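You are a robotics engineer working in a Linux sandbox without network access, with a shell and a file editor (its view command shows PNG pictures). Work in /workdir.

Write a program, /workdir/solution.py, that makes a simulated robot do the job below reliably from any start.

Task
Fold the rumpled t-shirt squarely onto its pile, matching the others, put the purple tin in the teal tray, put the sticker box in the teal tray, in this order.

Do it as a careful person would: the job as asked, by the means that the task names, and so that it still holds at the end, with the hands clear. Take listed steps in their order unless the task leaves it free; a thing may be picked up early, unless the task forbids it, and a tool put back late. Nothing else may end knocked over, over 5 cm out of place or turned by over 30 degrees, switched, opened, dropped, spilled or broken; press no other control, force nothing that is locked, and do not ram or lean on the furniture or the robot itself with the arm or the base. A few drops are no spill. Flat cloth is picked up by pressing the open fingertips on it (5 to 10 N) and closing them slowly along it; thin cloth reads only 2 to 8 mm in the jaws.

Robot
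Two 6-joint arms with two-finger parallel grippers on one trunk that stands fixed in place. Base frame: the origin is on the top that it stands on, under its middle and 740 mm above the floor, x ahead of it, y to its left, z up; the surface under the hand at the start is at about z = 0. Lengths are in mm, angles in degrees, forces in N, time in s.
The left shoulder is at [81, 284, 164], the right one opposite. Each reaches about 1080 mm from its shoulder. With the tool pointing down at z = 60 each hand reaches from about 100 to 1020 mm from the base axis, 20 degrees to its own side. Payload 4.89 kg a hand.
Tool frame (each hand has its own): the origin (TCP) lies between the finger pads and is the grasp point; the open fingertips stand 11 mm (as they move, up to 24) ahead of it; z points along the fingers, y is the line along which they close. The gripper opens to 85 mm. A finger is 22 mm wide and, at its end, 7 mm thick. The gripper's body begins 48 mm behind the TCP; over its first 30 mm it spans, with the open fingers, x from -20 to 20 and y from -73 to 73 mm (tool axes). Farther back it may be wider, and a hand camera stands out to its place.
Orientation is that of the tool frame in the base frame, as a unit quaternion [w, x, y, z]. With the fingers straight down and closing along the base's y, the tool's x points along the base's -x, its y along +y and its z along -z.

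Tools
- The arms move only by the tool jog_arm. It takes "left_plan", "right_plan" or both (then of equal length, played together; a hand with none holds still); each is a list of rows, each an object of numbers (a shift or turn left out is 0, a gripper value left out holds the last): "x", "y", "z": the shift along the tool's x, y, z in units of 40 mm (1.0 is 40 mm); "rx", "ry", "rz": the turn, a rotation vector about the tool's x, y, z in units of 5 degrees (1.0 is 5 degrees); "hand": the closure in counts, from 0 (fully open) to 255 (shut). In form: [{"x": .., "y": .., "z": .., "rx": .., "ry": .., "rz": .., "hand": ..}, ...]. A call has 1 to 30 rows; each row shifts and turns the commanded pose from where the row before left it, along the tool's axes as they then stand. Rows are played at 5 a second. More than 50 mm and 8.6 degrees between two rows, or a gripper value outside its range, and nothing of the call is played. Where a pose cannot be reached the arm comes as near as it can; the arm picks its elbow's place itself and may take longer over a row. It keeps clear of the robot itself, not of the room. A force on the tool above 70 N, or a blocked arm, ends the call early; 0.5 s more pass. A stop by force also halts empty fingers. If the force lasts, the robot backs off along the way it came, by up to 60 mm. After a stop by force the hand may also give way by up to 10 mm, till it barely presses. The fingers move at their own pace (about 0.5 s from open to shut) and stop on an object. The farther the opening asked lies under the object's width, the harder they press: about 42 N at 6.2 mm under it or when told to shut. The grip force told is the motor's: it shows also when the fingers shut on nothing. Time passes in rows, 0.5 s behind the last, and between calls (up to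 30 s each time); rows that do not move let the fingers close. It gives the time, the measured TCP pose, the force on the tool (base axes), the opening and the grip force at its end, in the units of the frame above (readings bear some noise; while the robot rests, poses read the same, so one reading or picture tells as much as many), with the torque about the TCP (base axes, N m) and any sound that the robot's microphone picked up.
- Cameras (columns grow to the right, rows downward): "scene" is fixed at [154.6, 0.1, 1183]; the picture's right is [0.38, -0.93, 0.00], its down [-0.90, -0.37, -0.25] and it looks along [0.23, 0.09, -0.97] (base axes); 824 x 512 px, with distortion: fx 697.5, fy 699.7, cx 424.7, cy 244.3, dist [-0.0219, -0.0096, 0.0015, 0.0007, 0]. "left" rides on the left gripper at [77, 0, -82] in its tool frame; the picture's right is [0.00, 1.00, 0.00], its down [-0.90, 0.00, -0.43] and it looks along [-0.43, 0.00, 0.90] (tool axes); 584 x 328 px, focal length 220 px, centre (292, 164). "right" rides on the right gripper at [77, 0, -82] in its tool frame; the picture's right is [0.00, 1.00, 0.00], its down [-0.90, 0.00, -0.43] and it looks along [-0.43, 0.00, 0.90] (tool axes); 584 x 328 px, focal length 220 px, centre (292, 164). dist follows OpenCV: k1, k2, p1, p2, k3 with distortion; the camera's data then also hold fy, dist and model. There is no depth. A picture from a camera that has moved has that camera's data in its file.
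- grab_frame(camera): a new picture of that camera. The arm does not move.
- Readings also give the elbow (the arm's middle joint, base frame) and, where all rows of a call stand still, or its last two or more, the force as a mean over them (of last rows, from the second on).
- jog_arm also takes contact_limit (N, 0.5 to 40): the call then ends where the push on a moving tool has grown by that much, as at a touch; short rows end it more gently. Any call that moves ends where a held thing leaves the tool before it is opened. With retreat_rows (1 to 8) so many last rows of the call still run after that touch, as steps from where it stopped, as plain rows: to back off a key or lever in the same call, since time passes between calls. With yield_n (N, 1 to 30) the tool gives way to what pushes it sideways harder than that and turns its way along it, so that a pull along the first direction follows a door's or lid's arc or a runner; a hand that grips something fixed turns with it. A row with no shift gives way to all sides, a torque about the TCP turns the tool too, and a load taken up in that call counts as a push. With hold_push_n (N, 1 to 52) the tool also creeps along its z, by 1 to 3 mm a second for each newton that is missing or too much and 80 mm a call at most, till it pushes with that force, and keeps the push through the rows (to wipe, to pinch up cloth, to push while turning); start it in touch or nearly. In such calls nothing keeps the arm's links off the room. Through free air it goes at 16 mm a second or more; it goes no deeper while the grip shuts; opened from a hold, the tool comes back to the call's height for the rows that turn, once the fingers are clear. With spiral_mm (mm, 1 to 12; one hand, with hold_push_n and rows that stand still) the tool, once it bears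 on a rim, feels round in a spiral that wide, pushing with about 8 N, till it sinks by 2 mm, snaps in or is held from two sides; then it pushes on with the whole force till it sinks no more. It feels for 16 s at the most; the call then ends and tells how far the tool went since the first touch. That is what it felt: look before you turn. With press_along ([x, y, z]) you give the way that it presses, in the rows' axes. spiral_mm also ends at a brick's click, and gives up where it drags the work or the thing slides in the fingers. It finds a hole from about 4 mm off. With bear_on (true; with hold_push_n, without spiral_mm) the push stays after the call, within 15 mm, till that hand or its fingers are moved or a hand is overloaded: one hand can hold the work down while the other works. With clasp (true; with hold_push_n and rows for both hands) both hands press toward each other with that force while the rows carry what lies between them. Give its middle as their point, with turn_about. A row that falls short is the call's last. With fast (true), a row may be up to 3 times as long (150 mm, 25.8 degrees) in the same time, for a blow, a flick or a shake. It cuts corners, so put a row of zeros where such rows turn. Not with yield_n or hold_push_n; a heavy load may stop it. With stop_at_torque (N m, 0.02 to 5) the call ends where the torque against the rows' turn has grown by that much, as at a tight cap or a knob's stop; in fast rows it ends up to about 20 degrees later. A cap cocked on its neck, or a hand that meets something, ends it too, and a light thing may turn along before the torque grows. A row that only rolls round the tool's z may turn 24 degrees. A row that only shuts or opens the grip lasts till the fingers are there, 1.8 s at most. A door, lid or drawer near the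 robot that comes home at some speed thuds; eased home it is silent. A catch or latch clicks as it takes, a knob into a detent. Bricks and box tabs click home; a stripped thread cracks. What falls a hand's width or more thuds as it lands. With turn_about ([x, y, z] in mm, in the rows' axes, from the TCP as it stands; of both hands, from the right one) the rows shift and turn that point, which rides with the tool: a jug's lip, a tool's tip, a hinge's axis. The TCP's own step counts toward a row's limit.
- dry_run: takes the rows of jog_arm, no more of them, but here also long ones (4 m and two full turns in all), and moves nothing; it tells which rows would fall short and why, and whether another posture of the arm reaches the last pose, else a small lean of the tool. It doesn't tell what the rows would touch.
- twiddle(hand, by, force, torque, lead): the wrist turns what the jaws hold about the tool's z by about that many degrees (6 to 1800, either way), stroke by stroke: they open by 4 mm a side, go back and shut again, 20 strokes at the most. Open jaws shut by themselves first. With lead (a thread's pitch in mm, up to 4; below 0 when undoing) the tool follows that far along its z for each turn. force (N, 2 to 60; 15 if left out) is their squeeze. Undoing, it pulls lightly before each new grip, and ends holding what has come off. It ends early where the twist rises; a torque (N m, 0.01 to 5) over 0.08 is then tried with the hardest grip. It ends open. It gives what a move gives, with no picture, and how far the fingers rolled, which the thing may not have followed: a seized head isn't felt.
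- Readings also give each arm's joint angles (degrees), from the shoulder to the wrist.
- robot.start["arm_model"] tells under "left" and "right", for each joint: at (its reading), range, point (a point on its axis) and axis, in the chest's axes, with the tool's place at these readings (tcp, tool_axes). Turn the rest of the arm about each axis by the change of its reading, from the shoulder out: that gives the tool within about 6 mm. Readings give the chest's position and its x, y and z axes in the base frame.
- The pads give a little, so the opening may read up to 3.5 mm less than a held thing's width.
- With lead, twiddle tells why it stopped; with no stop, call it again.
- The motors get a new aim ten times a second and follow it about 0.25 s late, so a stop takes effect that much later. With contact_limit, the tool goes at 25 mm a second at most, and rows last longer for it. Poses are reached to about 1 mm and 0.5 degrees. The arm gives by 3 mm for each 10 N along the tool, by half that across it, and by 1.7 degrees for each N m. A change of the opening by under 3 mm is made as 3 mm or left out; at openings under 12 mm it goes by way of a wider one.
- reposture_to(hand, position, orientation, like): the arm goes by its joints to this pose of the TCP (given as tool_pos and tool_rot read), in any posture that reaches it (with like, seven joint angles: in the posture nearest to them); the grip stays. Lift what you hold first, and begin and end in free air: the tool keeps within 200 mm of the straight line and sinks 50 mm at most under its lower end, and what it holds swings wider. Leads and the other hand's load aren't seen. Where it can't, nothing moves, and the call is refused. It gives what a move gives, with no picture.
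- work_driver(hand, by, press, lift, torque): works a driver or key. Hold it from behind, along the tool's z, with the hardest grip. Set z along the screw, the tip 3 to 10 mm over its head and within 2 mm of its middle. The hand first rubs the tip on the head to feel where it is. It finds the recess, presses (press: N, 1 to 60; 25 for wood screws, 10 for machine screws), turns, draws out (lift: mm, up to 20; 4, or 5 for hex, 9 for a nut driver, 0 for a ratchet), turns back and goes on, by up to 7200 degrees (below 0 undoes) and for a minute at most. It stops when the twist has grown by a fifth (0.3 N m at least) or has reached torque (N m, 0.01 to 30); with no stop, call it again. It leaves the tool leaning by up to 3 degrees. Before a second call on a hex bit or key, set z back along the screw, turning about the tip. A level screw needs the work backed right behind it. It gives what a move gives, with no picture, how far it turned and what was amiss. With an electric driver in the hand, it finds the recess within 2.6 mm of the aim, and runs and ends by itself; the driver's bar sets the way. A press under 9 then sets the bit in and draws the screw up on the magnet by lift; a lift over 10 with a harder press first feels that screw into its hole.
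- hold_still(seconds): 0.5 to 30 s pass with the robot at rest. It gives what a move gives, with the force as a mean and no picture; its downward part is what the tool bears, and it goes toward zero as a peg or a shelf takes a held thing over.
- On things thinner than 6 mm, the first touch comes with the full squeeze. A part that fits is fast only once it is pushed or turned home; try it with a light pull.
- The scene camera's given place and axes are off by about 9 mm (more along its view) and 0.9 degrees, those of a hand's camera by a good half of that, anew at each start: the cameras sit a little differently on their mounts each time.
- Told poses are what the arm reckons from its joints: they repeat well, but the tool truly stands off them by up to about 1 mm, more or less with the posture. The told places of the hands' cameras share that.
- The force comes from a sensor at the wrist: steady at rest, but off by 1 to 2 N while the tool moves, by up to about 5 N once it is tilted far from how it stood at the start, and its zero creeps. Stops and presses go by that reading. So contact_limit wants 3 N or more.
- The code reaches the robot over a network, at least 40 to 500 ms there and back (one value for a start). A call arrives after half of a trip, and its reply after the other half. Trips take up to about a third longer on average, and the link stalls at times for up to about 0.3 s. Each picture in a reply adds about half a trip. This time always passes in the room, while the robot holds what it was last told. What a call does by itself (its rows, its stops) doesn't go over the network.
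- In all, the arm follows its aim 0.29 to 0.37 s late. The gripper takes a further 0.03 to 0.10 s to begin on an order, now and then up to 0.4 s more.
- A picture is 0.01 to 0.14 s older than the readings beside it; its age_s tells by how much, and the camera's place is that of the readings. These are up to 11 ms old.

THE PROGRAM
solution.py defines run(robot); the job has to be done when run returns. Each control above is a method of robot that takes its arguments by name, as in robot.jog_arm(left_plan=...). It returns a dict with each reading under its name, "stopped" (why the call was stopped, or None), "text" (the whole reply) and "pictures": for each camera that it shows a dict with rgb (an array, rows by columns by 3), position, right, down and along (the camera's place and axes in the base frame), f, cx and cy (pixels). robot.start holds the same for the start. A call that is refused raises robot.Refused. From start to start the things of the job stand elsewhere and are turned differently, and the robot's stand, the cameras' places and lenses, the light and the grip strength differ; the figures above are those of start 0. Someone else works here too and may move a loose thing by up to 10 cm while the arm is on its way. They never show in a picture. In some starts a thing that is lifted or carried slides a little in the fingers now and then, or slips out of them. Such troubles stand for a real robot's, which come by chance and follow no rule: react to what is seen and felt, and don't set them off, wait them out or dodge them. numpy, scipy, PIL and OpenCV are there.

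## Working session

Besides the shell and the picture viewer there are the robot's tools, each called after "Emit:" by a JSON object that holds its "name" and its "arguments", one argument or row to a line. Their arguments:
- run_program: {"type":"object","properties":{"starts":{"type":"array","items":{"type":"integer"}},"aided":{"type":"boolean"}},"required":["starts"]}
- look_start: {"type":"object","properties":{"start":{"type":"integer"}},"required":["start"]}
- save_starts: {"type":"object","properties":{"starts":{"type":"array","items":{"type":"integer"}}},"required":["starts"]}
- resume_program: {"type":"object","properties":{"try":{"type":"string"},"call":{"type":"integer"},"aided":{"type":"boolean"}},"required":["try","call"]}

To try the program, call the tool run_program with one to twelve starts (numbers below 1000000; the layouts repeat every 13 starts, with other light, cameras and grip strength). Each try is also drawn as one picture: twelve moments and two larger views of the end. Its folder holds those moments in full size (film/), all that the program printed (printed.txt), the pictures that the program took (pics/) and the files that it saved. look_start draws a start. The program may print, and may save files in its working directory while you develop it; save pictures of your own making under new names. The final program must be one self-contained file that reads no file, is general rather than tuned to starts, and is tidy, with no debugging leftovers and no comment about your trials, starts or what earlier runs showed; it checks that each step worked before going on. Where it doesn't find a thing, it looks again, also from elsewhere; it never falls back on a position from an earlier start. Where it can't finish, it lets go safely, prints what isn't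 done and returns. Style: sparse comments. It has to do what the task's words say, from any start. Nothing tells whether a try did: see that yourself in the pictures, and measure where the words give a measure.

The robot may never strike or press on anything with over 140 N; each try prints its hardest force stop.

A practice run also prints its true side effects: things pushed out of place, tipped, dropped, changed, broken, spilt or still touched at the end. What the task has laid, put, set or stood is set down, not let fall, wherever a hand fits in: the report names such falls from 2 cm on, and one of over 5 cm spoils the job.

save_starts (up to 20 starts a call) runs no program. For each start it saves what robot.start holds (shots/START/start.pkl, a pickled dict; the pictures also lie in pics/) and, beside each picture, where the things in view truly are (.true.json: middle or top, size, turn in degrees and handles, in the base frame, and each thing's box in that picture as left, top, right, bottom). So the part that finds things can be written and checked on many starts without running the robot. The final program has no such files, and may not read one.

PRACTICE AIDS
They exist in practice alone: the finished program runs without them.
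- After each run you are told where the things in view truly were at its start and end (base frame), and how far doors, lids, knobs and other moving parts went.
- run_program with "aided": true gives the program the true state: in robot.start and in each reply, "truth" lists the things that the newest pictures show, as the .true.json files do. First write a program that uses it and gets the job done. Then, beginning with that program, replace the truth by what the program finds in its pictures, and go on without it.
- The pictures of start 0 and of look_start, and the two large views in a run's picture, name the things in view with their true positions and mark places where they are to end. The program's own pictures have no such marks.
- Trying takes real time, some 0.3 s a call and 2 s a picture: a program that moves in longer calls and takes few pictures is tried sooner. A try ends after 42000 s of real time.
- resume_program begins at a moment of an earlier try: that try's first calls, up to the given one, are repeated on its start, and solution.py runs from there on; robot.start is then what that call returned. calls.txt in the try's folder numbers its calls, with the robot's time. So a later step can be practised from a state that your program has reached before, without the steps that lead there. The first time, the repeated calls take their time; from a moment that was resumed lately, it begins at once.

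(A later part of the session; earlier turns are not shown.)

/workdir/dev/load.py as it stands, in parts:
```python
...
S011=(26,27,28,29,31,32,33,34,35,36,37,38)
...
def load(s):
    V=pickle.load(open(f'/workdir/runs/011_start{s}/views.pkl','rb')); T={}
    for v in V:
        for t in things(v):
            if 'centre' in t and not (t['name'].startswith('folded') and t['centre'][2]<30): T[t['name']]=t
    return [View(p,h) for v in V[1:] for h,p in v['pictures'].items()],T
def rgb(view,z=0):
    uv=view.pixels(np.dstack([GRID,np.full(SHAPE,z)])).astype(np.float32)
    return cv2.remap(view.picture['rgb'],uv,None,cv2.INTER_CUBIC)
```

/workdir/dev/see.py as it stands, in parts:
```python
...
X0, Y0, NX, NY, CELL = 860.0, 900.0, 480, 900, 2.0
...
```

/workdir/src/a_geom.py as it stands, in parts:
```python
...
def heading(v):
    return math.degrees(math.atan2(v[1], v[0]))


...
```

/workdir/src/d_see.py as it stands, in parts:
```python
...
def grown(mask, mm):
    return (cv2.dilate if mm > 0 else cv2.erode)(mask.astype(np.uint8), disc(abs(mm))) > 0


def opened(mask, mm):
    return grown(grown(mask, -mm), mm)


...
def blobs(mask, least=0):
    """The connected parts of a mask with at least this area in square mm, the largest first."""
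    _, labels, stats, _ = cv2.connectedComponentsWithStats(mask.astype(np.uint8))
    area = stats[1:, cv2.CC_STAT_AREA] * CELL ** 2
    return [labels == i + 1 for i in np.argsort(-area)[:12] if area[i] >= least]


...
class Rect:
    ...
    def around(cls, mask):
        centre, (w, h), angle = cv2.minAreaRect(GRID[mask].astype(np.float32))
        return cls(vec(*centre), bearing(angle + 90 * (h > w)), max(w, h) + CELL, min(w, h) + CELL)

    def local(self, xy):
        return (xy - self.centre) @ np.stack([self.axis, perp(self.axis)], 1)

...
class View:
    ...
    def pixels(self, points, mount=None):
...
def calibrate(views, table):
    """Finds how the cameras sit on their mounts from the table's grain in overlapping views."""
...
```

```bash
cd /workdir; cat src/c_cloth.py src/d_see.py
```

```text
def tip_at(p, R, gap=None):
    return vec(*p) - TIP * R[:, 2], R, gap


def rise(a, hands, z):
    low = [h for h in hands if a.pos(h)[2] < z - 5]
    if low:
        a.move({h: ((*a.pos(h)[:2], z),) for h in low})


def park(a, h):
    place = vec(400, 285, 470) if h == "left" else vec(430, -430, 450)
    if norm(a.pos(h) - place) > 20:
        rise(a, [h], 170)
        a.move({h: (place, down(), 30)})


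def travel(a, goals):
    """Takes hands to poses over the table, with the idle one out of the way."""
    if len(goals) == 1:
        park(a, OTHER[next(iter(goals))])
    rise(a, goals, 150)
    over = {h: ((*p[:2], max(p[2], 150)), R, gap) for h, (p, R, gap) in goals.items()}
    ways = [[over], *([{h: over[h]} for h in order] for order in itertools.permutations(goals))]
    a.first([lambda a, way=way: a.move(*way, goals) for way in ways])


def pinch(a, spots, gap=26, z=0.0):
    """Presses open fingertips on the cloth at {hand: (xy, rotation)} and closes them slowly."""
    touch = {h: tip_at((*xy, z + 9 + 11 * abs(R[2, 0])), a.chain[h].reach_lean(vec(*xy, z + 33)) @ R)[0] for h, (xy, R) in spots.items()}
    travel(a, {h: (touch[h] + (0, 0, 70), R, gap) for h, (xy, R) in spots.items()})
    a.move({h: (touch[h],) for h in spots})
    gaps = [gap, gap, *np.linspace(gap, 13, int((gap - 13) / 6) + 1), 0]
    a.play({h: [(*a.aim[h], g) for g in gaps] for h in spots}, hold_push_n=7)
    held(a, spots)


def held(a, hands):
    if not all(a.holds(h) for h in hands):
        raise Trouble("no cloth in the fingers")


def release(a, hands, gap=22, back=32, reach=True):
    a.move({h: (None, None, gap) for h in hands})
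    clear = {h: a.pos(h) - back * a.aim[h][1][:, 2] + (0, 0, 8) for h in hands}
    a.move({h: (clear[h],) for h in hands}, {h: (clear[h] + (0, 0, 45),) for h in hands}, reach=reach)


def fold_over(a, moves, lean, z=0.0, gap=26, land=14):
    """Pinches at the starts of {hand: (start, end, yaw)} and turns the cloth over to the ends."""
    pinch(a, {h: (p, down(yaw)) for h, (p, q, yaw) in moves.items()}, gap, z)
    n = 6 + int(max(norm(q - p) for p, q, _ in moves.values()) / 70)
    legs = []
    for s in np.linspace(0, 1, n + 1)[1:]:
        legs.append({h: tip_at((*(p + (q - p) * (1 - math.cos(s * math.pi)) / 2),
                                z + 4 + 0.35 * norm(q - p) * math.sin(s * math.pi) + (land - 4) * s), down(yaw, lean * s, p - q))
                     for h, (p, q, yaw) in moves.items()})
    a.move(*legs)
    held(a, moves)
    release(a, list(moves))


def carry_to_pile(a, packet, pile, splay, pitch, dodge):
    """Lifts the packet by the corners of its fold and lays it, turned over, from the pile's collar end on."""
    half, length = packet.width / 2 - 17, packet.length

    def hold(centre, z, yaw, share, aside=0):
        axis, leg = bearing(yaw), {}
        for h in HANDS:
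            tip = *(centre + (SIDE[h] * half - 0.2 * splay[h]) * perp(axis)), z
            for angle in np.arange(share * pitch[h], -25, -2.0):
                leg[h] = tip_at(tip, turn((*perp(axis), 0), angle) @ turn((*axis, 0), -splay[h] - aside * (h == "right")) @ down(yaw - 90 * SIDE[h]))
                if a.chain[h].stretch(*leg[h][:2]) < 788:
                    break
        return leg

    def follow(*keys, step):
        keys = np.array([(*centre, *rest) for centre, *rest in keys])
        fine = np.concatenate([np.linspace(p, q, math.ceil(norm((q - p)[:3]) / step) + 1)[1:] for p, q in zip(keys, keys[1:])])
        a.move(*[hold(k[:2], *k[2:]) for k in fine], step=step + 8, reach=False)
        held(a, HANDS)

    fold, before, after = packet.centre - packet.axis * (length / 2 - 15), heading(packet.axis), heading(pile.axis)
    pinch(a, {h: ((p + TIP * R[:, 2])[:2], R) for h, (p, R, _) in hold(fold, 0, before, 0).items()}, 38, 6)
    high, collar = pile.top + length + 22, pile.centre - pile.axis * length / 2
    lifted = fold + packet.axis * 70, high, before, 0, 0
    near = collar + pile.axis * 45 + perp(pile.axis) * 25, high, after, 0.9, 0.7 * dodge
    over = collar, high - 8, after, 1, dodge
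    follow(*[(fold + packet.axis * x, z, before, 0, 0) for x, z in ((0, 10), (10, 70), (40, 160))], lifted, step=35)
    follow(lifted, near, step=32)
    follow(near, over, step=12)
    a.move(*[{h: () for h in HANDS}] * 3, reach=False)
    if a.robot: snap(a, 'e', ('scene',))
    follow(over, *[(collar + pile.axis * x, pile.top + z, after, share, aside)
                   for x, z, share, aside in ((3, length - 2, 1, dodge), (25, length - 20, 1, 0.8 * dodge), (100, length - 90, 0.9, 0), (length - 45, 60, 0.8, 0), (length + 3, 14, 0.7, 0))], step=25)
    release(a, HANDS, 30, reach=False)


# Top views share one grid: rows run towards the robot, columns to its right.
CORNER, CELL, SHAPE = vec(900, 900), 2.0, (480, 900)
GRID = CORNER - CELL * np.moveaxis(np.indices(SHAPE), 0, -1)

# Colours as log(red / green) and log(green / blue), less those of the table.
TINTS = {"table": (0, 0), "cloth": (0.32, 0.04), "grey": (-0.27, -0.45),
         "purple tin": (0, -0.78), "sticker box": (-0.48, -0.78), "teal tray": (-1.0, -0.48)}


def disc(mm):
    return cv2.getStructuringElement(cv2.MORPH_ELLIPSE, (2 * round(mm / CELL) + 1,) * 2)


def grown(mask, mm):
    return (cv2.dilate if mm > 0 else cv2.erode)(mask.astype(np.uint8), disc(abs(mm))) > 0


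def opened(mask, mm):
    return grown(grown(mask, -mm), mm)


def closed(mask, mm):
    return grown(grown(mask, mm), -mm)


def blobs(mask, least=0):
    """The connected parts of a mask with at least this area in square mm, the largest first."""
    _, labels, stats, _ = cv2.connectedComponentsWithStats(mask.astype(np.uint8))
    area = stats[1:, cv2.CC_STAT_AREA] * CELL ** 2
    return [labels == i + 1 for i in np.argsort(-area)[:12] if area[i] >= least]


def filled(points):
    hull = cv2.convexHull(np.round((CORNER - points) / CELL)[:, ::-1].astype(np.int32))
    return cv2.fillConvexPoly(np.zeros(SHAPE, np.uint8), hull, 1) > 0


def sample(image, xy, order=0):
    return ndi.map_coordinates(image, ((CORNER - xy) / CELL).T, order=order, mode="nearest")


class Rect:
    def __init__(self, centre, axis, length, width, top=0.0):
        self.centre, self.axis, self.length, self.width, self.top = centre, axis, length, width, top

    @classmethod
    def around(cls, mask):
        centre, (w, h), angle = cv2.minAreaRect(GRID[mask].astype(np.float32))
        return cls(vec(*centre), bearing(angle + 90 * (h > w)), max(w, h) + CELL, min(w, h) + CELL)

    def local(self, xy):
        return (xy - self.centre) @ np.stack([self.axis, perp(self.axis)], 1)

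    def at(self, along, across):
        return self.centre + along * self.axis + across * perp(self.axis)

    def mask(self, margin=0.0):
        return (np.abs(self.local(GRID)) < vec(self.length, self.width) / 2 + margin).all(-1)


class View:
    """A hand camera's picture; mount is the correction of the camera's turn and place."""

    def __init__(self, picture, hand, mount=np.zeros(6)):
        self.picture, self.hand, self.mount = picture, hand, mount
        self.logs = np.log(cv2.GaussianBlur(picture["rgb"].astype(np.float32), (0, 0), 0.7) + 4)
        self.tint = -np.diff(self.logs, axis=2)
        wood = self.tint[(np.abs(self.tint - (0.33, 0.44)) < (0.13, 0.2)).all(2) & (self.logs[..., 1] > 3.8)]
        self.tint -= np.median(wood, 0) if len(wood) > 500 else vec(0.33, 0.44)
        self.free = self.past_fingers()

    def frame(self, mount=None):
        mount = self.mount if mount is None else mount
        axes = np.array([self.picture[k] for k in ("right", "down", "along")], float).T
        return vec(*self.picture["position"]) + axes @ mount[3:], axes @ Rot.from_rotvec(np.radians(mount[:3])).as_matrix()

    def pixels(self, points, mount=None):
        origin, axes = self.frame(mount)
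        p, d = self.picture, (points - origin) @ axes
        x, y = np.moveaxis(d[..., :2] / np.maximum(d[..., 2:], 1e-3), -1, 0)
        if p.get("dist") is not None:
            k1, k2, p1, p2, k3 = p["dist"]
            r2 = np.minimum(x * x + y * y, 2.5)
            k = 1 + r2 * (k1 + r2 * (k2 + r2 * k3))
            x, y = x * k + 2 * p1 * x * y + p2 * (r2 + 2 * x * x), y * k + p1 * (r2 + 2 * y * y) + 2 * p2 * x * y
        return np.stack([p["cx"] + p["f"] * x, p["cy"] + p.get("fy", p["f"]) * y], -1)

    def past_fingers(self):
        """The pixels that the hand's own open fingers leave free."""
        p, free = self.picture, np.ones(self.logs.shape[:2], np.uint8)
        for side in (1, -1):
            outline = vec((0.36, 0.12), (0.62, 0.14), (0.9, 0.4), (2, 0.8), (2, 1), (0, 1), (0, 0.6), (0.34, 0.57)) * (side, 1)
            cv2.fillPoly(free, [np.round(outline * p["f"] + (p["cx"], p["cy"])).astype(np.int32)], 0)
        return free

    def top(self, z=0.0):
        return Top(self, z)


class Top:
    """A view redrawn from straight above, as if all lay at height z."""

    def __init__(self, view, z):
        uv = view.pixels(np.dstack([GRID, np.full(SHAPE, z)])).astype(np.float32)
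        self.seen = cv2.remap(view.free, uv, None, cv2.INTER_NEAREST) > 0
        self.tint = cv2.remap(view.tint, uv, None, cv2.INTER_LINEAR)
        self.light = cv2.remap(view.logs[..., 1], uv, None, cv2.INTER_LINEAR)
        nearest = np.argmin([((self.tint - t) ** 2).sum(2) for t in np.float32(list(TINTS.values()))], 0)
        self.has = {name: (nearest == i) & self.seen for i, name in enumerate(TINTS)}


def calibrate(views, table):
    """Finds how the cameras sit on their mounts from the table's grain in overlapping views."""
    grain, good = [], []
    for view in views:
        top = view.top()
        bare = grown(top.has["table"] & table & (np.linalg.norm(GRID - view.frame()[0][:2], axis=2) < 520), -5).astype(np.float32)
        blur = [cv2.GaussianBlur(top.light * bare, (0, 0), s) / (cv2.GaussianBlur(bare, (0, 0), s) + 1e-3) for s in (1, 5)]
        grain.append(np.clip(blur[0] - blur[1], -0.06, 0.06) * bare)
        good.append(cv2.blur(bare, (41, 41)) > 0.85)
    pairs, steps = [], np.moveaxis(np.mgrid[-10:11, -10:11], 0, -1)
    for i, j in itertools.combinations(range(len(views)), 2):
        found = []
        for r, c in np.argwhere((good[i] & good[j])[30:-30:25, 30:-30:25]) * 25 + 30:
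            score = cv2.matchTemplate(grain[j][r - 30:r + 31, c - 30:c + 31], grain[i][r - 20:r + 21, c - 20:c + 21], cv2.TM_CCOEFF_NORMED)
            if score.max() > 0.6:
                weight = np.exp((score - score.max()) * 25)[..., None]
                shift = (steps * weight).sum((0, 1)) / weight.sum()
                spread = np.einsum("abi,abj->ij", (steps - shift) * weight, steps - shift) / weight.sum() * CELL ** 2
                value, axes = np.linalg.eigh(spread)
                found.append((GRID[r, c], GRID[r, c] - shift * CELL, (axes / (0.5 + value / 4)).T))
        if found:
            pairs.append((i, j, *map(np.array, zip(*found))))

    def moved(view, xy, mounts):
        (p, R), (q, S) = view.frame(), view.frame(mounts[HANDS.index(view.hand)])
        rays = (np.c_[xy, np.zeros(len(xy))] - p) @ R @ S.T
        return q[:2] - rays[:, :2] * q[2] / rays[:, 2:]

    def misfit(x):
        mounts = x.reshape(2, 6)
        apart = [np.einsum("nij,nj->ni", w, moved(views[i], p, mounts) - moved(views[j], q, mounts)).ravel() for i, j, p, q, w in pairs]
        return np.concatenate([*apart, (mounts / (0.3, 0.3, 0.3, 3, 3, 3)).ravel()])

    return dict(zip(HANDS, least_squares(misfit, np.zeros(12), loss="soft_l1", x_scale="jac").x.reshape(2, 6)))
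```

```bash
cd /workdir; cat dev/mk.sh dev/dbg.py dev/fake.py dev/load.py dev/exp.py; cat dev/e4.py; cat dev/e11.py
```

```text
cd /workdir; (cat src/[a-y]_*.py dev/dbg.py; for f in "$@"; do cat dev/$f; done) > solution.py; python3 -m py_compile solution.py; date
import time, os, pickle
START = int(os.getcwd().split('start')[-1].split('_')[0]) if 'start' in os.getcwd() else 0
LOG = open('log.txt', 'w')
def ii(v): return [int(round(x)) for x in v]
def trace(*a): print(*a, file=LOG, flush=True)
def shirt_truth(r):
    for t in r.get('truth', {}).get('things', []) if isinstance(r.get('truth'), dict) else r.get('truth', []):
        if 'own_corners' in t: return t
CALLS = [0]
def trace_move(a, part, kw):
    r = a.last
    s = f"    #{CALLS[0]} t={r['clock']} w={time.time() % 100000:.0f} n={len(next(iter(part.values())))} {kw or ''} "
    for h in part:
        s += f"| {h[0]} {ii(r[h+'_tool_pos'])} e={ii(np.array(r[h+'_tool_pos']) - part[h][-1][0])} F={r[h+'_contact_force']} g={r[h+'_finger_gap']}/{r[h+'_gripper_force']} "
    if r['stopped']: s += 'STOP ' + r['stopped']
    extra = [l for l in r['text'].split('\n') if not l.startswith(('left_', 'right_', 'chest', 'clock', 'left joints', 'right joints', 'stops so far', 'hardest press')) and l != r['stopped']]
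    trace(s, extra or '')
    t = shirt_truth(r)
    if t: trace('          ', [ii(c) for c in t['own_corners']], ii(t['neck']), t['lies_open'], t['top_z'])
class Counted:
    def __init__(self, robot):
        self.robot, self.Refused = robot, robot.Refused
        self.start = dict(robot.start)
        if 'arm_model' not in self.start:
            self.start['arm_model'] = pickle.load(open('/workdir/shots/0/start.pkl', 'rb'))['arm_model']
    def __getattr__(self, name):
        def call(**kw):
            CALLS[0] += 1
            return getattr(self.robot, name)(**kw)
        return call
import pickle, sys, glob, time
def trace(*a): print(*a)
def trace_move(*a): pass
for f in sorted(glob.glob('/workdir/src/[a-y]_*.py')): exec(compile(open(f).read(), f, 'exec'))
np.set_printoptions(precision=1, suppress=True, linewidth=150)
class Fake:
    def __init__(self, s=0): self.start = pickle.load(open(f'/workdir/shots/{s}/start.pkl', 'rb'))
def ghost(s=0):
    a = Arms(Fake(s)); a.robot = None; return a
exec(open('/workdir/dev/fake.py').read())
from PIL import Image, ImageDraw
S011=(26,27,28,29,31,32,33,34,35,36,37,38)
def things(r): return r['truth']['things'] if isinstance(r['truth'],dict) else r['truth']
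def load(s):
    V=pickle.load(open(f'/workdir/runs/011_start{s}/views.pkl','rb')); T={}
    for v in V:
        for t in things(v):
            if 'centre' in t and not (t['name'].startswith('folded') and t['centre'][2]<30): T[t['name']]=t
    return [View(p,h) for v in V[1:] for h,p in v['pictures'].items()],T
def rgb(view,z=0):
    uv=view.pixels(np.dstack([GRID,np.full(SHAPE,z)])).astype(np.float32)
    return cv2.remap(view.picture['rgb'],uv,None,cv2.INTER_CUBIC)
def snap(a, tag, cams=('scene',)):
    from PIL import Image
    for c in cams:
        r = a.robot.grab_frame(camera=c)
        Image.fromarray(ortho(r['pictures'][c])).save(f'{tag}_{c}.png')
        pickle.dump(r, open(f'{tag}_{c}.pkl', 'wb'))
        t = shirt_truth(r)
        if t: trace('SNAP', tag, c, t)
    return shirt_truth(r)
def view(a, tag, y=60, x=470, z=400):
    travel(a, {'right': ((x - 130, y, z), down(), 85)})
    return snap(a, tag, ('right',))
PARK = {'left': ((420, 300, 420), down(0)), 'right': ((420, -330, 420), down(0))}
def run(robot):
    a = Arms(robot)
    t = shirt(robot.start)
    x, y, _ = t['centre']
    Y = y + 50
    a.move({'left': ((x, y, 200), down(0), 50), 'right': PARK['right']}, {'left': ((x, y, 75),)})
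    a.move({'left': (None, None, 0)})
    a.move({'left': ((560, Y, 300),)}, {'left': ((280, Y, 40),)})
    a.move({'left': (None, None, 60)}, {'left': ((280, Y, 200),)}, {'left': PARK['left']})
    t = snap(a, 'a')
    c = np.array(t['own_corners'])[:, :2]
    cen = np.array(t['centre'][:2])
    k = np.argmax(c[:, 0])
    print('first corner', k)
    pinch(a, {'right': (c[k] + 20 * unit(cen - c[k]), 0)})
    a.move({'right': ((*a.pos('right')[:2], 150),)}, {'right': ((600, Y, 580),)}, ease=True)
    a.move({'right': ((600, Y, 500),)}, {'right': ((150, Y, 40),)}, ease=True)
    a.move({'right': (None, None, 50)}, {'right': ((170, Y, 200),)}, {'right': PARK['right']})
    t = snap(a, 'b')
    c = np.array(t['own_corners'])[:, :2]
    cen = np.array(t['centre'][:2])
    m = np.argmax(c[:, 0])
    print('second corner', m)
    pinch(a, {'right': (c[k] + 20 * unit(cen - c[k]), 0), 'left': (c[m] + 20 * unit(cen - c[m]), 0)})
    d = norm(a.pos('left') - a.pos('right'))
    print('span', d)
    a.move({h: ((*a.pos(h)[:2], 330),) for h in HANDS}, ease=True)
    legs = []
    for ang in (30, 60, 90):
        u = vec(math.cos(math.radians(ang)), math.sin(math.radians(ang)), 0) * d / 2
        cen = vec(380 - ang * 1.2, Y - 30, 330)
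        legs.append({'left': (cen + u,), 'right': (cen - u,)})
    a.move(*legs)
    for k in range(5):
        a.move({'left': (a.aim['left'][0] + vec(0, 6, 0),), 'right': (a.aim['right'][0] - vec(0, 6, 0),)})
        if a.force('right')[1] - a.force('left')[1] > 6: break
    snap(a, 'c')
    a.move({h: ((300, a.aim[h][0][1], 280),) for h in HANDS}, {h: ((560, a.aim[h][0][1], 35),) for h in HANDS}, ease=True)
    a.move({h: (None, None, 50) for h in HANDS}, {h: ((560, a.aim[h][0][1], 200),) for h in HANDS}, PARK)
    t = snap(a, 'd')
    c = np.array(t['own_corners'])[:, :2]
    cen = np.array(t['centre'][:2])
    pair = sorted([c[i] + 20 * unit(cen - c[i]) for i in ((0, 1) if START % 2 else (2, 3))], key=lambda p: -p[1])
    pinch(a, {'left': (pair[0], 0), 'right': (pair[1], 0)})
    a.move({h: ((*a.pos(h)[:2], 250),) for h in HANDS}, ease=True)
    d = 240 if START % 2 else 380
    a.move({'left': ((220, Y - 20 + d / 2, 480),), 'right': ((220, Y - 20 - d / 2, 480),)}, ease=True)
    for k in range(10):
        a.move({'left': (a.aim['left'][0] + vec(0, 6, 0),), 'right': (a.aim['right'][0] - vec(0, 6, 0),)})
        if a.force('right')[1] - a.force('left')[1] > 5: break
    snap(a, 'e')
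    a.move({h: ((220, a.aim[h][0][1], 400),) for h in HANDS}, {h: ((620, a.aim[h][0][1], 35),) for h in HANDS}, ease=True)
    a.move({h: (None, None, 50) for h in HANDS}, {h: ((620, a.aim[h][0][1], 200),) for h in HANDS}, PARK)
    t = snap(a, 'f')
    a.move({'left': ((380, Y, 400), down(0, 10, (-1, 0)), 85)})
    snap(a, 'g', ('left',))
from types import SimpleNamespace as NS
def run(robot):
    a = Arms(Counted(robot))
    pile = NS(centre=vec(266, -281), axis=bearing(2), top=54)
    packet = NS(centre=vec(548, 70), axis=vec(1, 0), length=217, width=184)
    carry_to_pile(a, packet, pile, (45, 45, dict(left=20, right=20), dict(left=-1, right=1)))
    park(a, 'left')
    a.move({'right': ((420, -281, 330), down(0, 30, (-1, 0)), 85)})
    t = snap(a, 'f', ('scene', 'right'))
    a.move({'right': ((380, -281, 250), down(90, 0, (-1, 0)), 85)}, {'right': ((266, -150, 250), down(-90, 0, (-1, 0)), 85)})
    t = snap(a, 'g', ('right',))
```

```bash
cd /workdir; ls runs/006_start0 runs/006_start0/* | head -60; cat dev/sheet.py dev/see.py; cat dev/t8.py; python3 -c "
import json
d=json.load(open('shots/0/pics/'+[f for f in sorted(__import__('os').listdir('shots/0/pics')) if f.endswith('true.json')][-1]))
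print(json.dumps(d)[:3000])"
```

```text
runs/006_start0/a_scene.pkl
runs/006_start0/a_scene.png
runs/006_start0/b_scene.pkl
runs/006_start0/b_scene.png
runs/006_start0/c_scene.pkl
runs/006_start0/c_scene.png
runs/006_start0/calls.txt
runs/006_start0/d_scene.pkl
runs/006_start0/d_scene.png
runs/006_start0/e_scene.pkl
runs/006_start0/e_scene.png
runs/006_start0/f_scene.pkl
runs/006_start0/f_scene.png
runs/006_start0/film.png
runs/006_start0/g_left.pkl
runs/006_start0/g_left.png
runs/006_start0/printed.txt
runs/006_start0/solution.py

runs/006_start0:
a_scene.pkl
a_scene.png
b_scene.pkl
b_scene.png
c_scene.pkl
c_scene.png
calls.txt
d_scene.pkl
d_scene.png
e_scene.pkl
e_scene.png
f_scene.pkl
f_scene.png
film
film.png
g_left.pkl
g_left.png
pics
printed.txt
solution.py

runs/006_start0/film:
00_0s.png
01_14s.png
02_14s.png
03_31s.png
04_48s.png
05_54s.png
06_63s.png
07_63s.png
08_80s.png
09_88s.png
10_97s.png
11_100s.png

runs/006_start0/pics:
000_left.json
000_left.png
000_right.json
000_right.png
import sys, glob
from PIL import Image, ImageDraw
run, starts, tags = sys.argv[1], sys.argv[2].split(','), sys.argv[3].split(',')
box = (220, 50, 570, 400)
sc = float(sys.argv[4]) if len(sys.argv) > 4 else 1
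w, h = int((box[2]-box[0])*sc), int((box[3]-box[1])*sc)
W = Image.new('RGB', (w*len(tags), h*len(starts)))
for i, s in enumerate(starts):
    for j, t in enumerate(tags):
        try: im = Image.open(f'/workdir/runs/{run}_start{s}/{t}.png').crop(box).resize((w, h), Image.LANCZOS)
        except Exception as e: continue
        ImageDraw.Draw(im).text((3, 3), f'{s} {t}')
        W.paste(im, (j*w, i*h))
W.save('/workdir/pics/v.png')
def project(pic, pts):
    d = np.asarray(pts, float) - pic["position"]
    z = np.maximum(d @ pic["along"], 1e-3)
    x, y = d @ pic["right"] / z, d @ pic["down"] / z
    if pic.get("dist") is not None:
        k1, k2, p1, p2, k3 = pic["dist"]
        r2 = np.minimum(x * x + y * y, 2.5)
        k = 1 + r2 * (k1 + r2 * (k2 + r2 * k3))
        x, y = x * k + 2 * p1 * x * y + p2 * (r2 + 2 * x * x), y * k + p1 * (r2 + 2 * y * y) + 2 * p2 * x * y
    return np.stack([pic["cx"] + pic["f"] * x, pic["cy"] + pic.get("fy", pic["f"]) * y], -1)


X0, Y0, NX, NY, CELL = 860.0, 900.0, 480, 900, 2.0


def ortho(pic, z=0.0):
    i, j = np.mgrid[:NX, :NY]
    pts = np.stack([X0 - i * CELL, Y0 - j * CELL, np.full(i.shape, z)], -1)
    uv = project(pic, pts).astype(np.float32)
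    return cv2.remap(pic["rgb"], uv[..., 0], uv[..., 1], cv2.INTER_CUBIC)
exec(open('/workdir/dev/load.py').read())
W=Image.new('RGB',(1800,1280))
for n,s in enumerate(S011):
    V,T=load(s)
    tops=[v.top() for v in V[:8]]
    seen=sum(t.seen.astype(int) for t in tops)
    f=lambda k: sum(t.has[k].astype(int) for t in tops)/np.maximum(seen,1)
    im=np.dstack([f('cloth'),f('table'),f('grey')])
    W.paste(Image.fromarray((im*255).astype(np.uint8)).resize((600,320)),((n%3)*600,(n//3)*320))
W.save('/workdir/pics/v.png')
{"time_s": 0.0, "things": [{"name": "orange t-shirt", "centre": [518.0, 59.0, 32.0], "corners": [[417.0, 110.0, 4.0], [566.0, -58.0, 8.0], [616.0, 15.0, 2.0], [447.0, 159.0, 4.0]], "top_z": 111.0, "own_corners": [[439.0, 55.0, 1.0], [511.0, 64.0, 1.0], [567.0, -39.0, 1.0], [463.0, 136.0, 1.0]], "lies_open": 0.2, "neck": [602.0, 37.0, 5.0], "box": [392, 158, 535, 264]}, {"name": "purple tin", "centre": [596.0, -245.0, 9.0], "size": [50.0, 50.0, 18.0], "yaw": 76.0, "tilt": 0, "foot_top_z": [0.0, 18.0], "box": [626, 219, 659, 249]}, {"name": "tee tray", "top": [482.0, -266.0, 4.0], "size": [164.0, 94.0], "yaw": 88.0}, {"name": "sticker box", "centre": [592.0, -350.0, 10.0], "size": [70.0, 45.0, 20.0], "yaw": 119.0, "tilt": 0, "foot_top_z": [0.0, 20.0], "box": [675, 242, 725, 275]}, {"name": "teal tray", "centre": [482.0, -266.0, 11.0], "size": [170.0, 100.0, 22.0], "yaw": 88.0, "tilt": 0, "foot_top_z": [0.0, 22.0], "box": [577, 253, 692, 346]}, {"name": "shirt basket", "centre": [378.0, 538.0, 45.0], "size": [310.0, 250.0, 90.0], "yaw": 180.0, "tilt": 0, "foot_top_z": [0.0, 90.0], "box": [48, 62, 278, 290]}, {"name": "folded orange t-shirt", "centre": [259.0, -294.0, 43.0], "size": [189.0, 229.0, 21.0], "yaw": 96.0, "tilt": 0, "foot_top_z": [33.0, 54.0], "box":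 [543, 354, 679, 516]}, {"name": "folded orange t-shirt", "centre": [257.0, -289.0, 22.0], "size": [189.0, 229.0, 21.0], "yaw": 93.0, "tilt": 0, "foot_top_z": [10.0, 34.0], "box": [536, 350, 643, 510]}]}
```

View /workdir/start0/pics/000_scene.png

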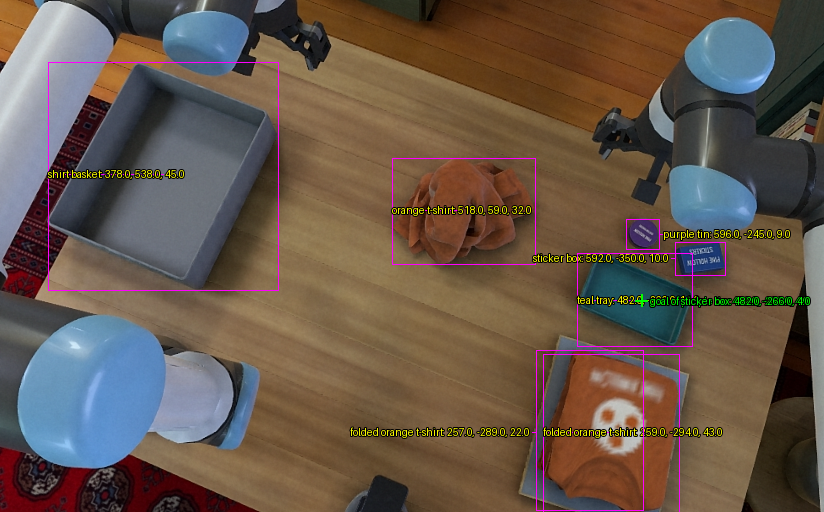

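```bash
cd /workdir; python3 dev/sheet.py 006 0,1,3,4 a_scene,b_scene,d_scene,f_scene 1.1; cp pics/v.png pics/v1.png; python3 dev/sheet.py 006 5,10,12,14 a_scene,b_scene,d_scene,f_scene 1.1
```

```text
(no output)
```

View /workdir/pics/v1.png

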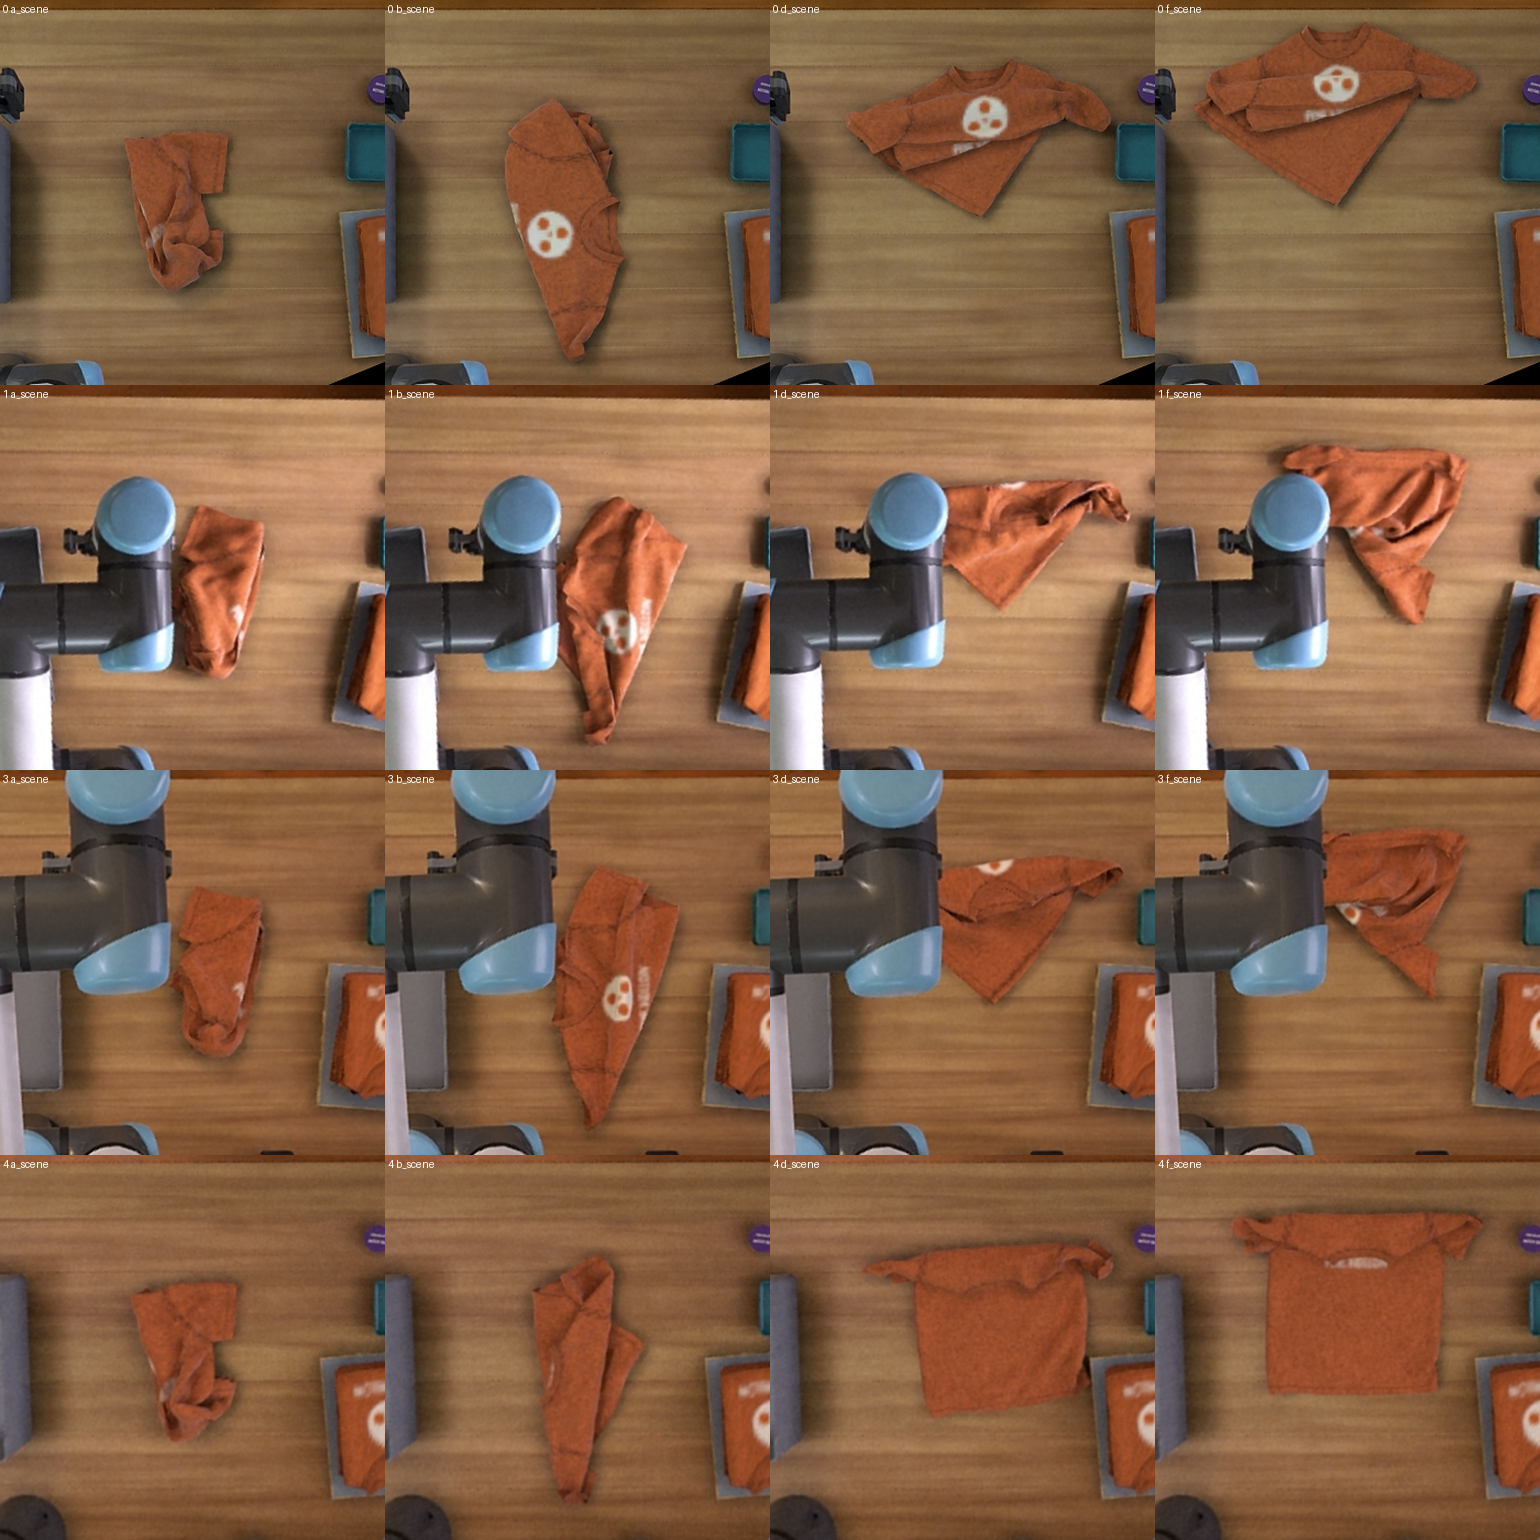

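View /workdir/pics/v.png

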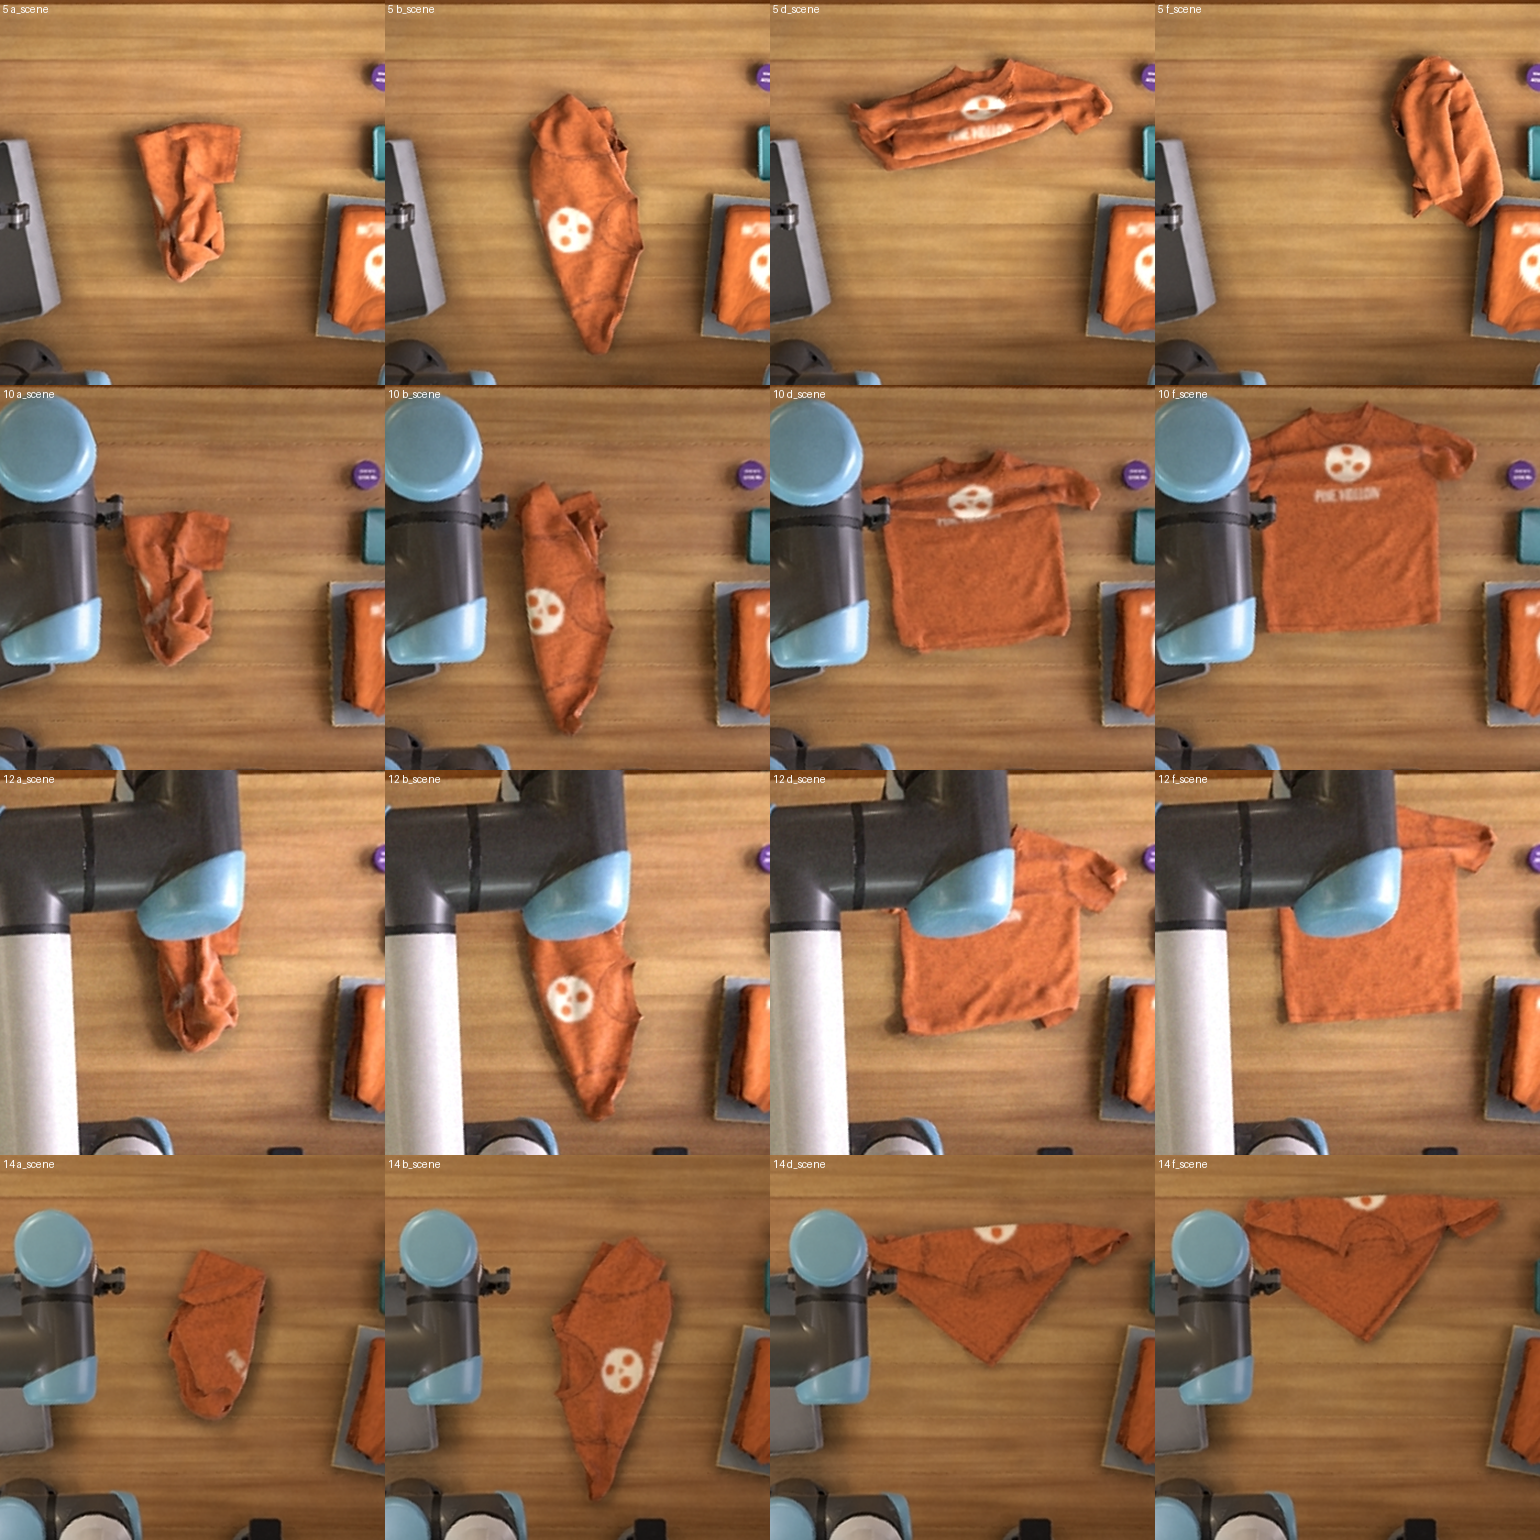

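```bash
cd /workdir; cat > src/e_scene.py <<'EOF'
def shares(views, z=0.0):
    """For each colour, the share of the views that show it at each place."""
    tops = [view.top(z) for view in views]
    seen = sum(top.seen.astype(np.float32) for top in tops)
    return {name: sum(top.has[name] / np.maximum(seen, 1) for top in tops) for name in TINTS}, seen > 0


def find_table(views):
    bare = blobs(opened(shares(views)[0]["table"] > 0.5, 8))[0]
    x, y = GRID[..., 0], GRID[..., 1]
    far = np.median(np.where(bare, x, 0).max(0)[np.abs(y[0]) < 300])
    rows = (x[:, 0] > far - 300) & (x[:, 0] < far - 20)
    left, right = np.median(np.where(bare, y, 0).max(1)[rows]), np.median(np.where(bare, y, 0).min(1)[rows])
    return (x > 0) & (x < far - 3) & (y < left - 3) & (y > right + 3)


def find_pile(views, patch):
    """The pile's top as a rectangle whose axis runs from the collar to the fold."""
    inner = GRID[grown(patch, -25)]

    def blur(z):
        tints = []
        for view in views:
            u, v = view.pixels(np.c_[inner, np.full(len(inner), z)]).T
            if ndi.map_coordinates(view.free, (v, u), order=0).all():
                tints.append(ndi.map_coordinates(view.tint[..., 0], (v, u), order=1))
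        return np.std(tints, 0).mean()

    top = min(np.arange(16.0, 120, 2), key=blur)
    cloth = shares(views, top - 10)[0]["cloth"] > 0.8
    whole = blobs(opened(ndi.binary_fill_holes(cloth & grown(patch, 30)), 10))[0]
    pile = Rect.around(whole)
    mark = grown(whole, -15) & (shares(views, top)[0]["cloth"] < 0.5)
    pile.axis, pile.top = pile.axis * np.sign(pile.local(GRID[mark])[:, 0].mean()), top
    return pile
EOF
cat > dev/t9.py <<'EOF'
exec(open('/workdir/dev/load.py').read())
for s in S011:
    V,T=load(s); t0=time.time()
    table=find_table(V[:8])
    for k in range(2):
        m=calibrate(V[:8],table)
        for v in V: v.mount=m[v.hand]
    sh,seen=shares(V[:8])
    cl=blobs(opened(ndi.binary_fill_holes((sh['cloth']>0.6)&table),8),8000)
    ring=[(sh['grey']>0.4)[grown(c,20)&~grown(c,4)].mean() for c in cl]
    patch=cl[int(np.argmax(ring))]
    P=find_pile(V[:8],patch); P2=find_pile(V,patch)
    t=T['folded orange t-shirt']
    print(s,s%13,len(V),'table',GRID[table].min(0),GRID[table].max(0),np.round(ring,2)*100,'pile',t['centre'][:2],t['yaw']-90,'|',*[(p.centre-t['centre'][:2],round(heading(p.axis)-t['yaw']+90,1),round(p.length),round(p.width),int(p.top)) for p in (P,P2)],round(time.time()-t0,1))
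    pickle.dump((m,table,sh,seen),open(f'/tmp/sv{s}.pkl','wb'))
    obst=table&opened(sh['table']<0.3,6)&~grown(cl[int(np.argmin(ring))],30)&seen
    y=GRID[0,:,1]; yh=GRID[cl[int(np.argmin(ring))]].mean(0)[1]
    out=[]
    for x0,x1 in ((150,250),(250,400),(400,530),(530,690)):
        o=obst[(GRID[:,0,0]>x0)&(GRID[:,0,0]<x1)].any(0)
        out.append((int(max(y[o&(y<yh)],default=-999)),int(min(y[o&(y>yh)],default=999))))
    print('     ',out)
EOF
python3 dev/t9.py
```

```text
26 0 10 table [   2. -524.] [736. 658.] [ 0. 42.] pile [259.0, -294.0] 6.0 | (array([-49., -12.]), nan, 194, 182, 16) (array([-62.9,   5. ]), nan, 222, 164, 16) 7.8
      [(-186, 414), (-180, 414), (-182, 414), (-192, 420)]
27 1 10 table [   2. -522.] [736. 656.] [ 0. 58.] pile [264.0, -269.0] -9.0 | (array([0.1, 2.5]), nan, 215, 183, 52) (array([-0.4,  2.9]), nan, 214, 184, 52) 8.4
      [(-134, 376), (-168, 382), (-188, 396), (-238, 999)]
28 2 10 table [   2. -478.] [738. 694.] [ 0. 54.] pile [270.0, -281.0] 6.0 | (array([-29.,  -7.]), nan, 194, 156, 24) (array([-20.,  -6.]), nan, 196, 174, 28) 7.9
      [(-170, 408), (-166, 410), (-178, 438), (-164, 474)]
29 3 10 table [   2. -522.] [738. 660.] [ 0. 58.] pile [264.0, -226.0] -4.0 | (array([-32.8,  27.5]), nan, 46, 27, 118) (array([-36.,  29.]), nan, 42, 22, 118) 7.6
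      [(-104, 362), (-126, 362), (-196, 366), (-202, 999)]
31 5 10 table [   2. -524.] [738. 658.] [ 0. 57.] pile [260.0, -241.0] -4.0 | (array([3.2, 0. ]), 0.3, 218, 182, 52) (array([2.4, 1. ]), 1.1, 218, 182, 52) 7.5
      [(-120, 352), (-134, 360), (-220, 392), (-226, 999)]
32 6 10 table [   2. -732.] [744. 468.] [67.  0.] pile [282.0, -557.0] 2.0 | (array([ -1., -19.]), -2.0, 224, 214, 16) (array([ -4.8, -23. ]), nan, 222, 215, 16) 8.2
      [(-452, 178), (-454, 158), (-428, 150), (-432, 999)]
33 7 10 table [   2. -726.] [736. 454.] [52.  0.] pile [258.0, -566.0] -6.0 | (array([ -7.3, -21.1]), nan, 227, 216, 16) (array([ -8.5, -21.9]), nan, 227, 215, 16) 7.6
      [(-448, 168), (-476, 166), (-438, 162), (-428, 176)]
34 8 10 table [   2. -482.] [742. 732.] [ 0. 66.] pile [275.0, -311.0] 6.0 | (array([ 6.3, -0.8]), nan, 221, 187, 46) (array([ 6.2, -2.3]), nan, 220, 190, 40) 7.5
      [(-206, 428), (-198, 436), (-176, 458), (-184, 724)]
35 9 10 table [   2. -480.] [742. 712.] [66.  0.] pile [247.0, -180.0] -17.0 | (array([-8.6,  9.6]), nan, 159, 148, 78) (array([-6.4,  7.5]), nan, 160, 154, 78) 7.4
      [(-42, 424), (-72, 416), (-88, 410), (-100, 452)]
36 10 10 table [   2. -532.] [742. 670.] [ 0. 51.] pile [266.0, -281.0] 2.0 | (array([-31.5,  -7.7]), nan, 168, 87, 104) (array([-43.6,  13.4]), nan, 130, 53, 104) 7.4
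      [(-168, 332), (-166, 334), (-226, 380), (-214, 434)]
37 11 10 table [   2. -486.] [742. 720.] [54.  0.] pile [259.0, -259.0] -4.0 | (array([2.3, 0.1]), nan, 222, 190, 36) (array([2. , 0.1]), nan, 222, 190, 36) 8.0
      [(-136, 412), (-146, 416), (-186, 428), (-180, 999)]
38 12 10 table [   2. -528.] [736. 664.] [63.  0.] pile [236.0, -240.0] -4.0 | (array([3.9, 0.4]), 0.3, 220, 182, 52) (array([2.8, 0.5]), 0.3, 218, 182, 52) 8.5
      [(-134, 410), (-144, 408), (-236, 406), (-204, 999)]/workdir/src/e_scene.py:34: RuntimeWarning: Mean of empty slice.
  pile.axis, pile.top = pile.axis * np.sign(pile.local(GRID[mark])[:, 0].mean()), top
numpy/_core/_methods.py:144: RuntimeWarning: invalid value encountered in scalar divide
  ret = ret.dtype.type(ret / rcount)
```

```bash
cd /workdir; cat > dev/t10.py <<'EOF'
exec(open('/workdir/dev/load.py').read())
W=Image.new('RGB',(1650,900))
for n,s in enumerate((26,29,32,33,35,36)):
    V,T=load(s); m,table,sh,seen=pickle.load(open(f'/tmp/sv{s}.pkl','rb'))
    t=T['folded orange t-shirt']; r,c=((CORNER-t['centre'][:2])/CELL).astype(int)
    for k,v in enumerate(V):
        v.mount=m[v.hand]
        im=rgb(v,54); im[~v.top(54).seen]//=3
        W.paste(Image.fromarray(im[r-75:r+75,c-75:c+75]),(k*150,n*150))
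    W.paste(Image.fromarray((sh['cloth']*255).astype(np.uint8)[r-75:r+75,c-75:c+75]),(1500,n*150))
W.save('/workdir/pics/v.png')
EOF
python3 dev/t10.py
```

```text
(no output)
```

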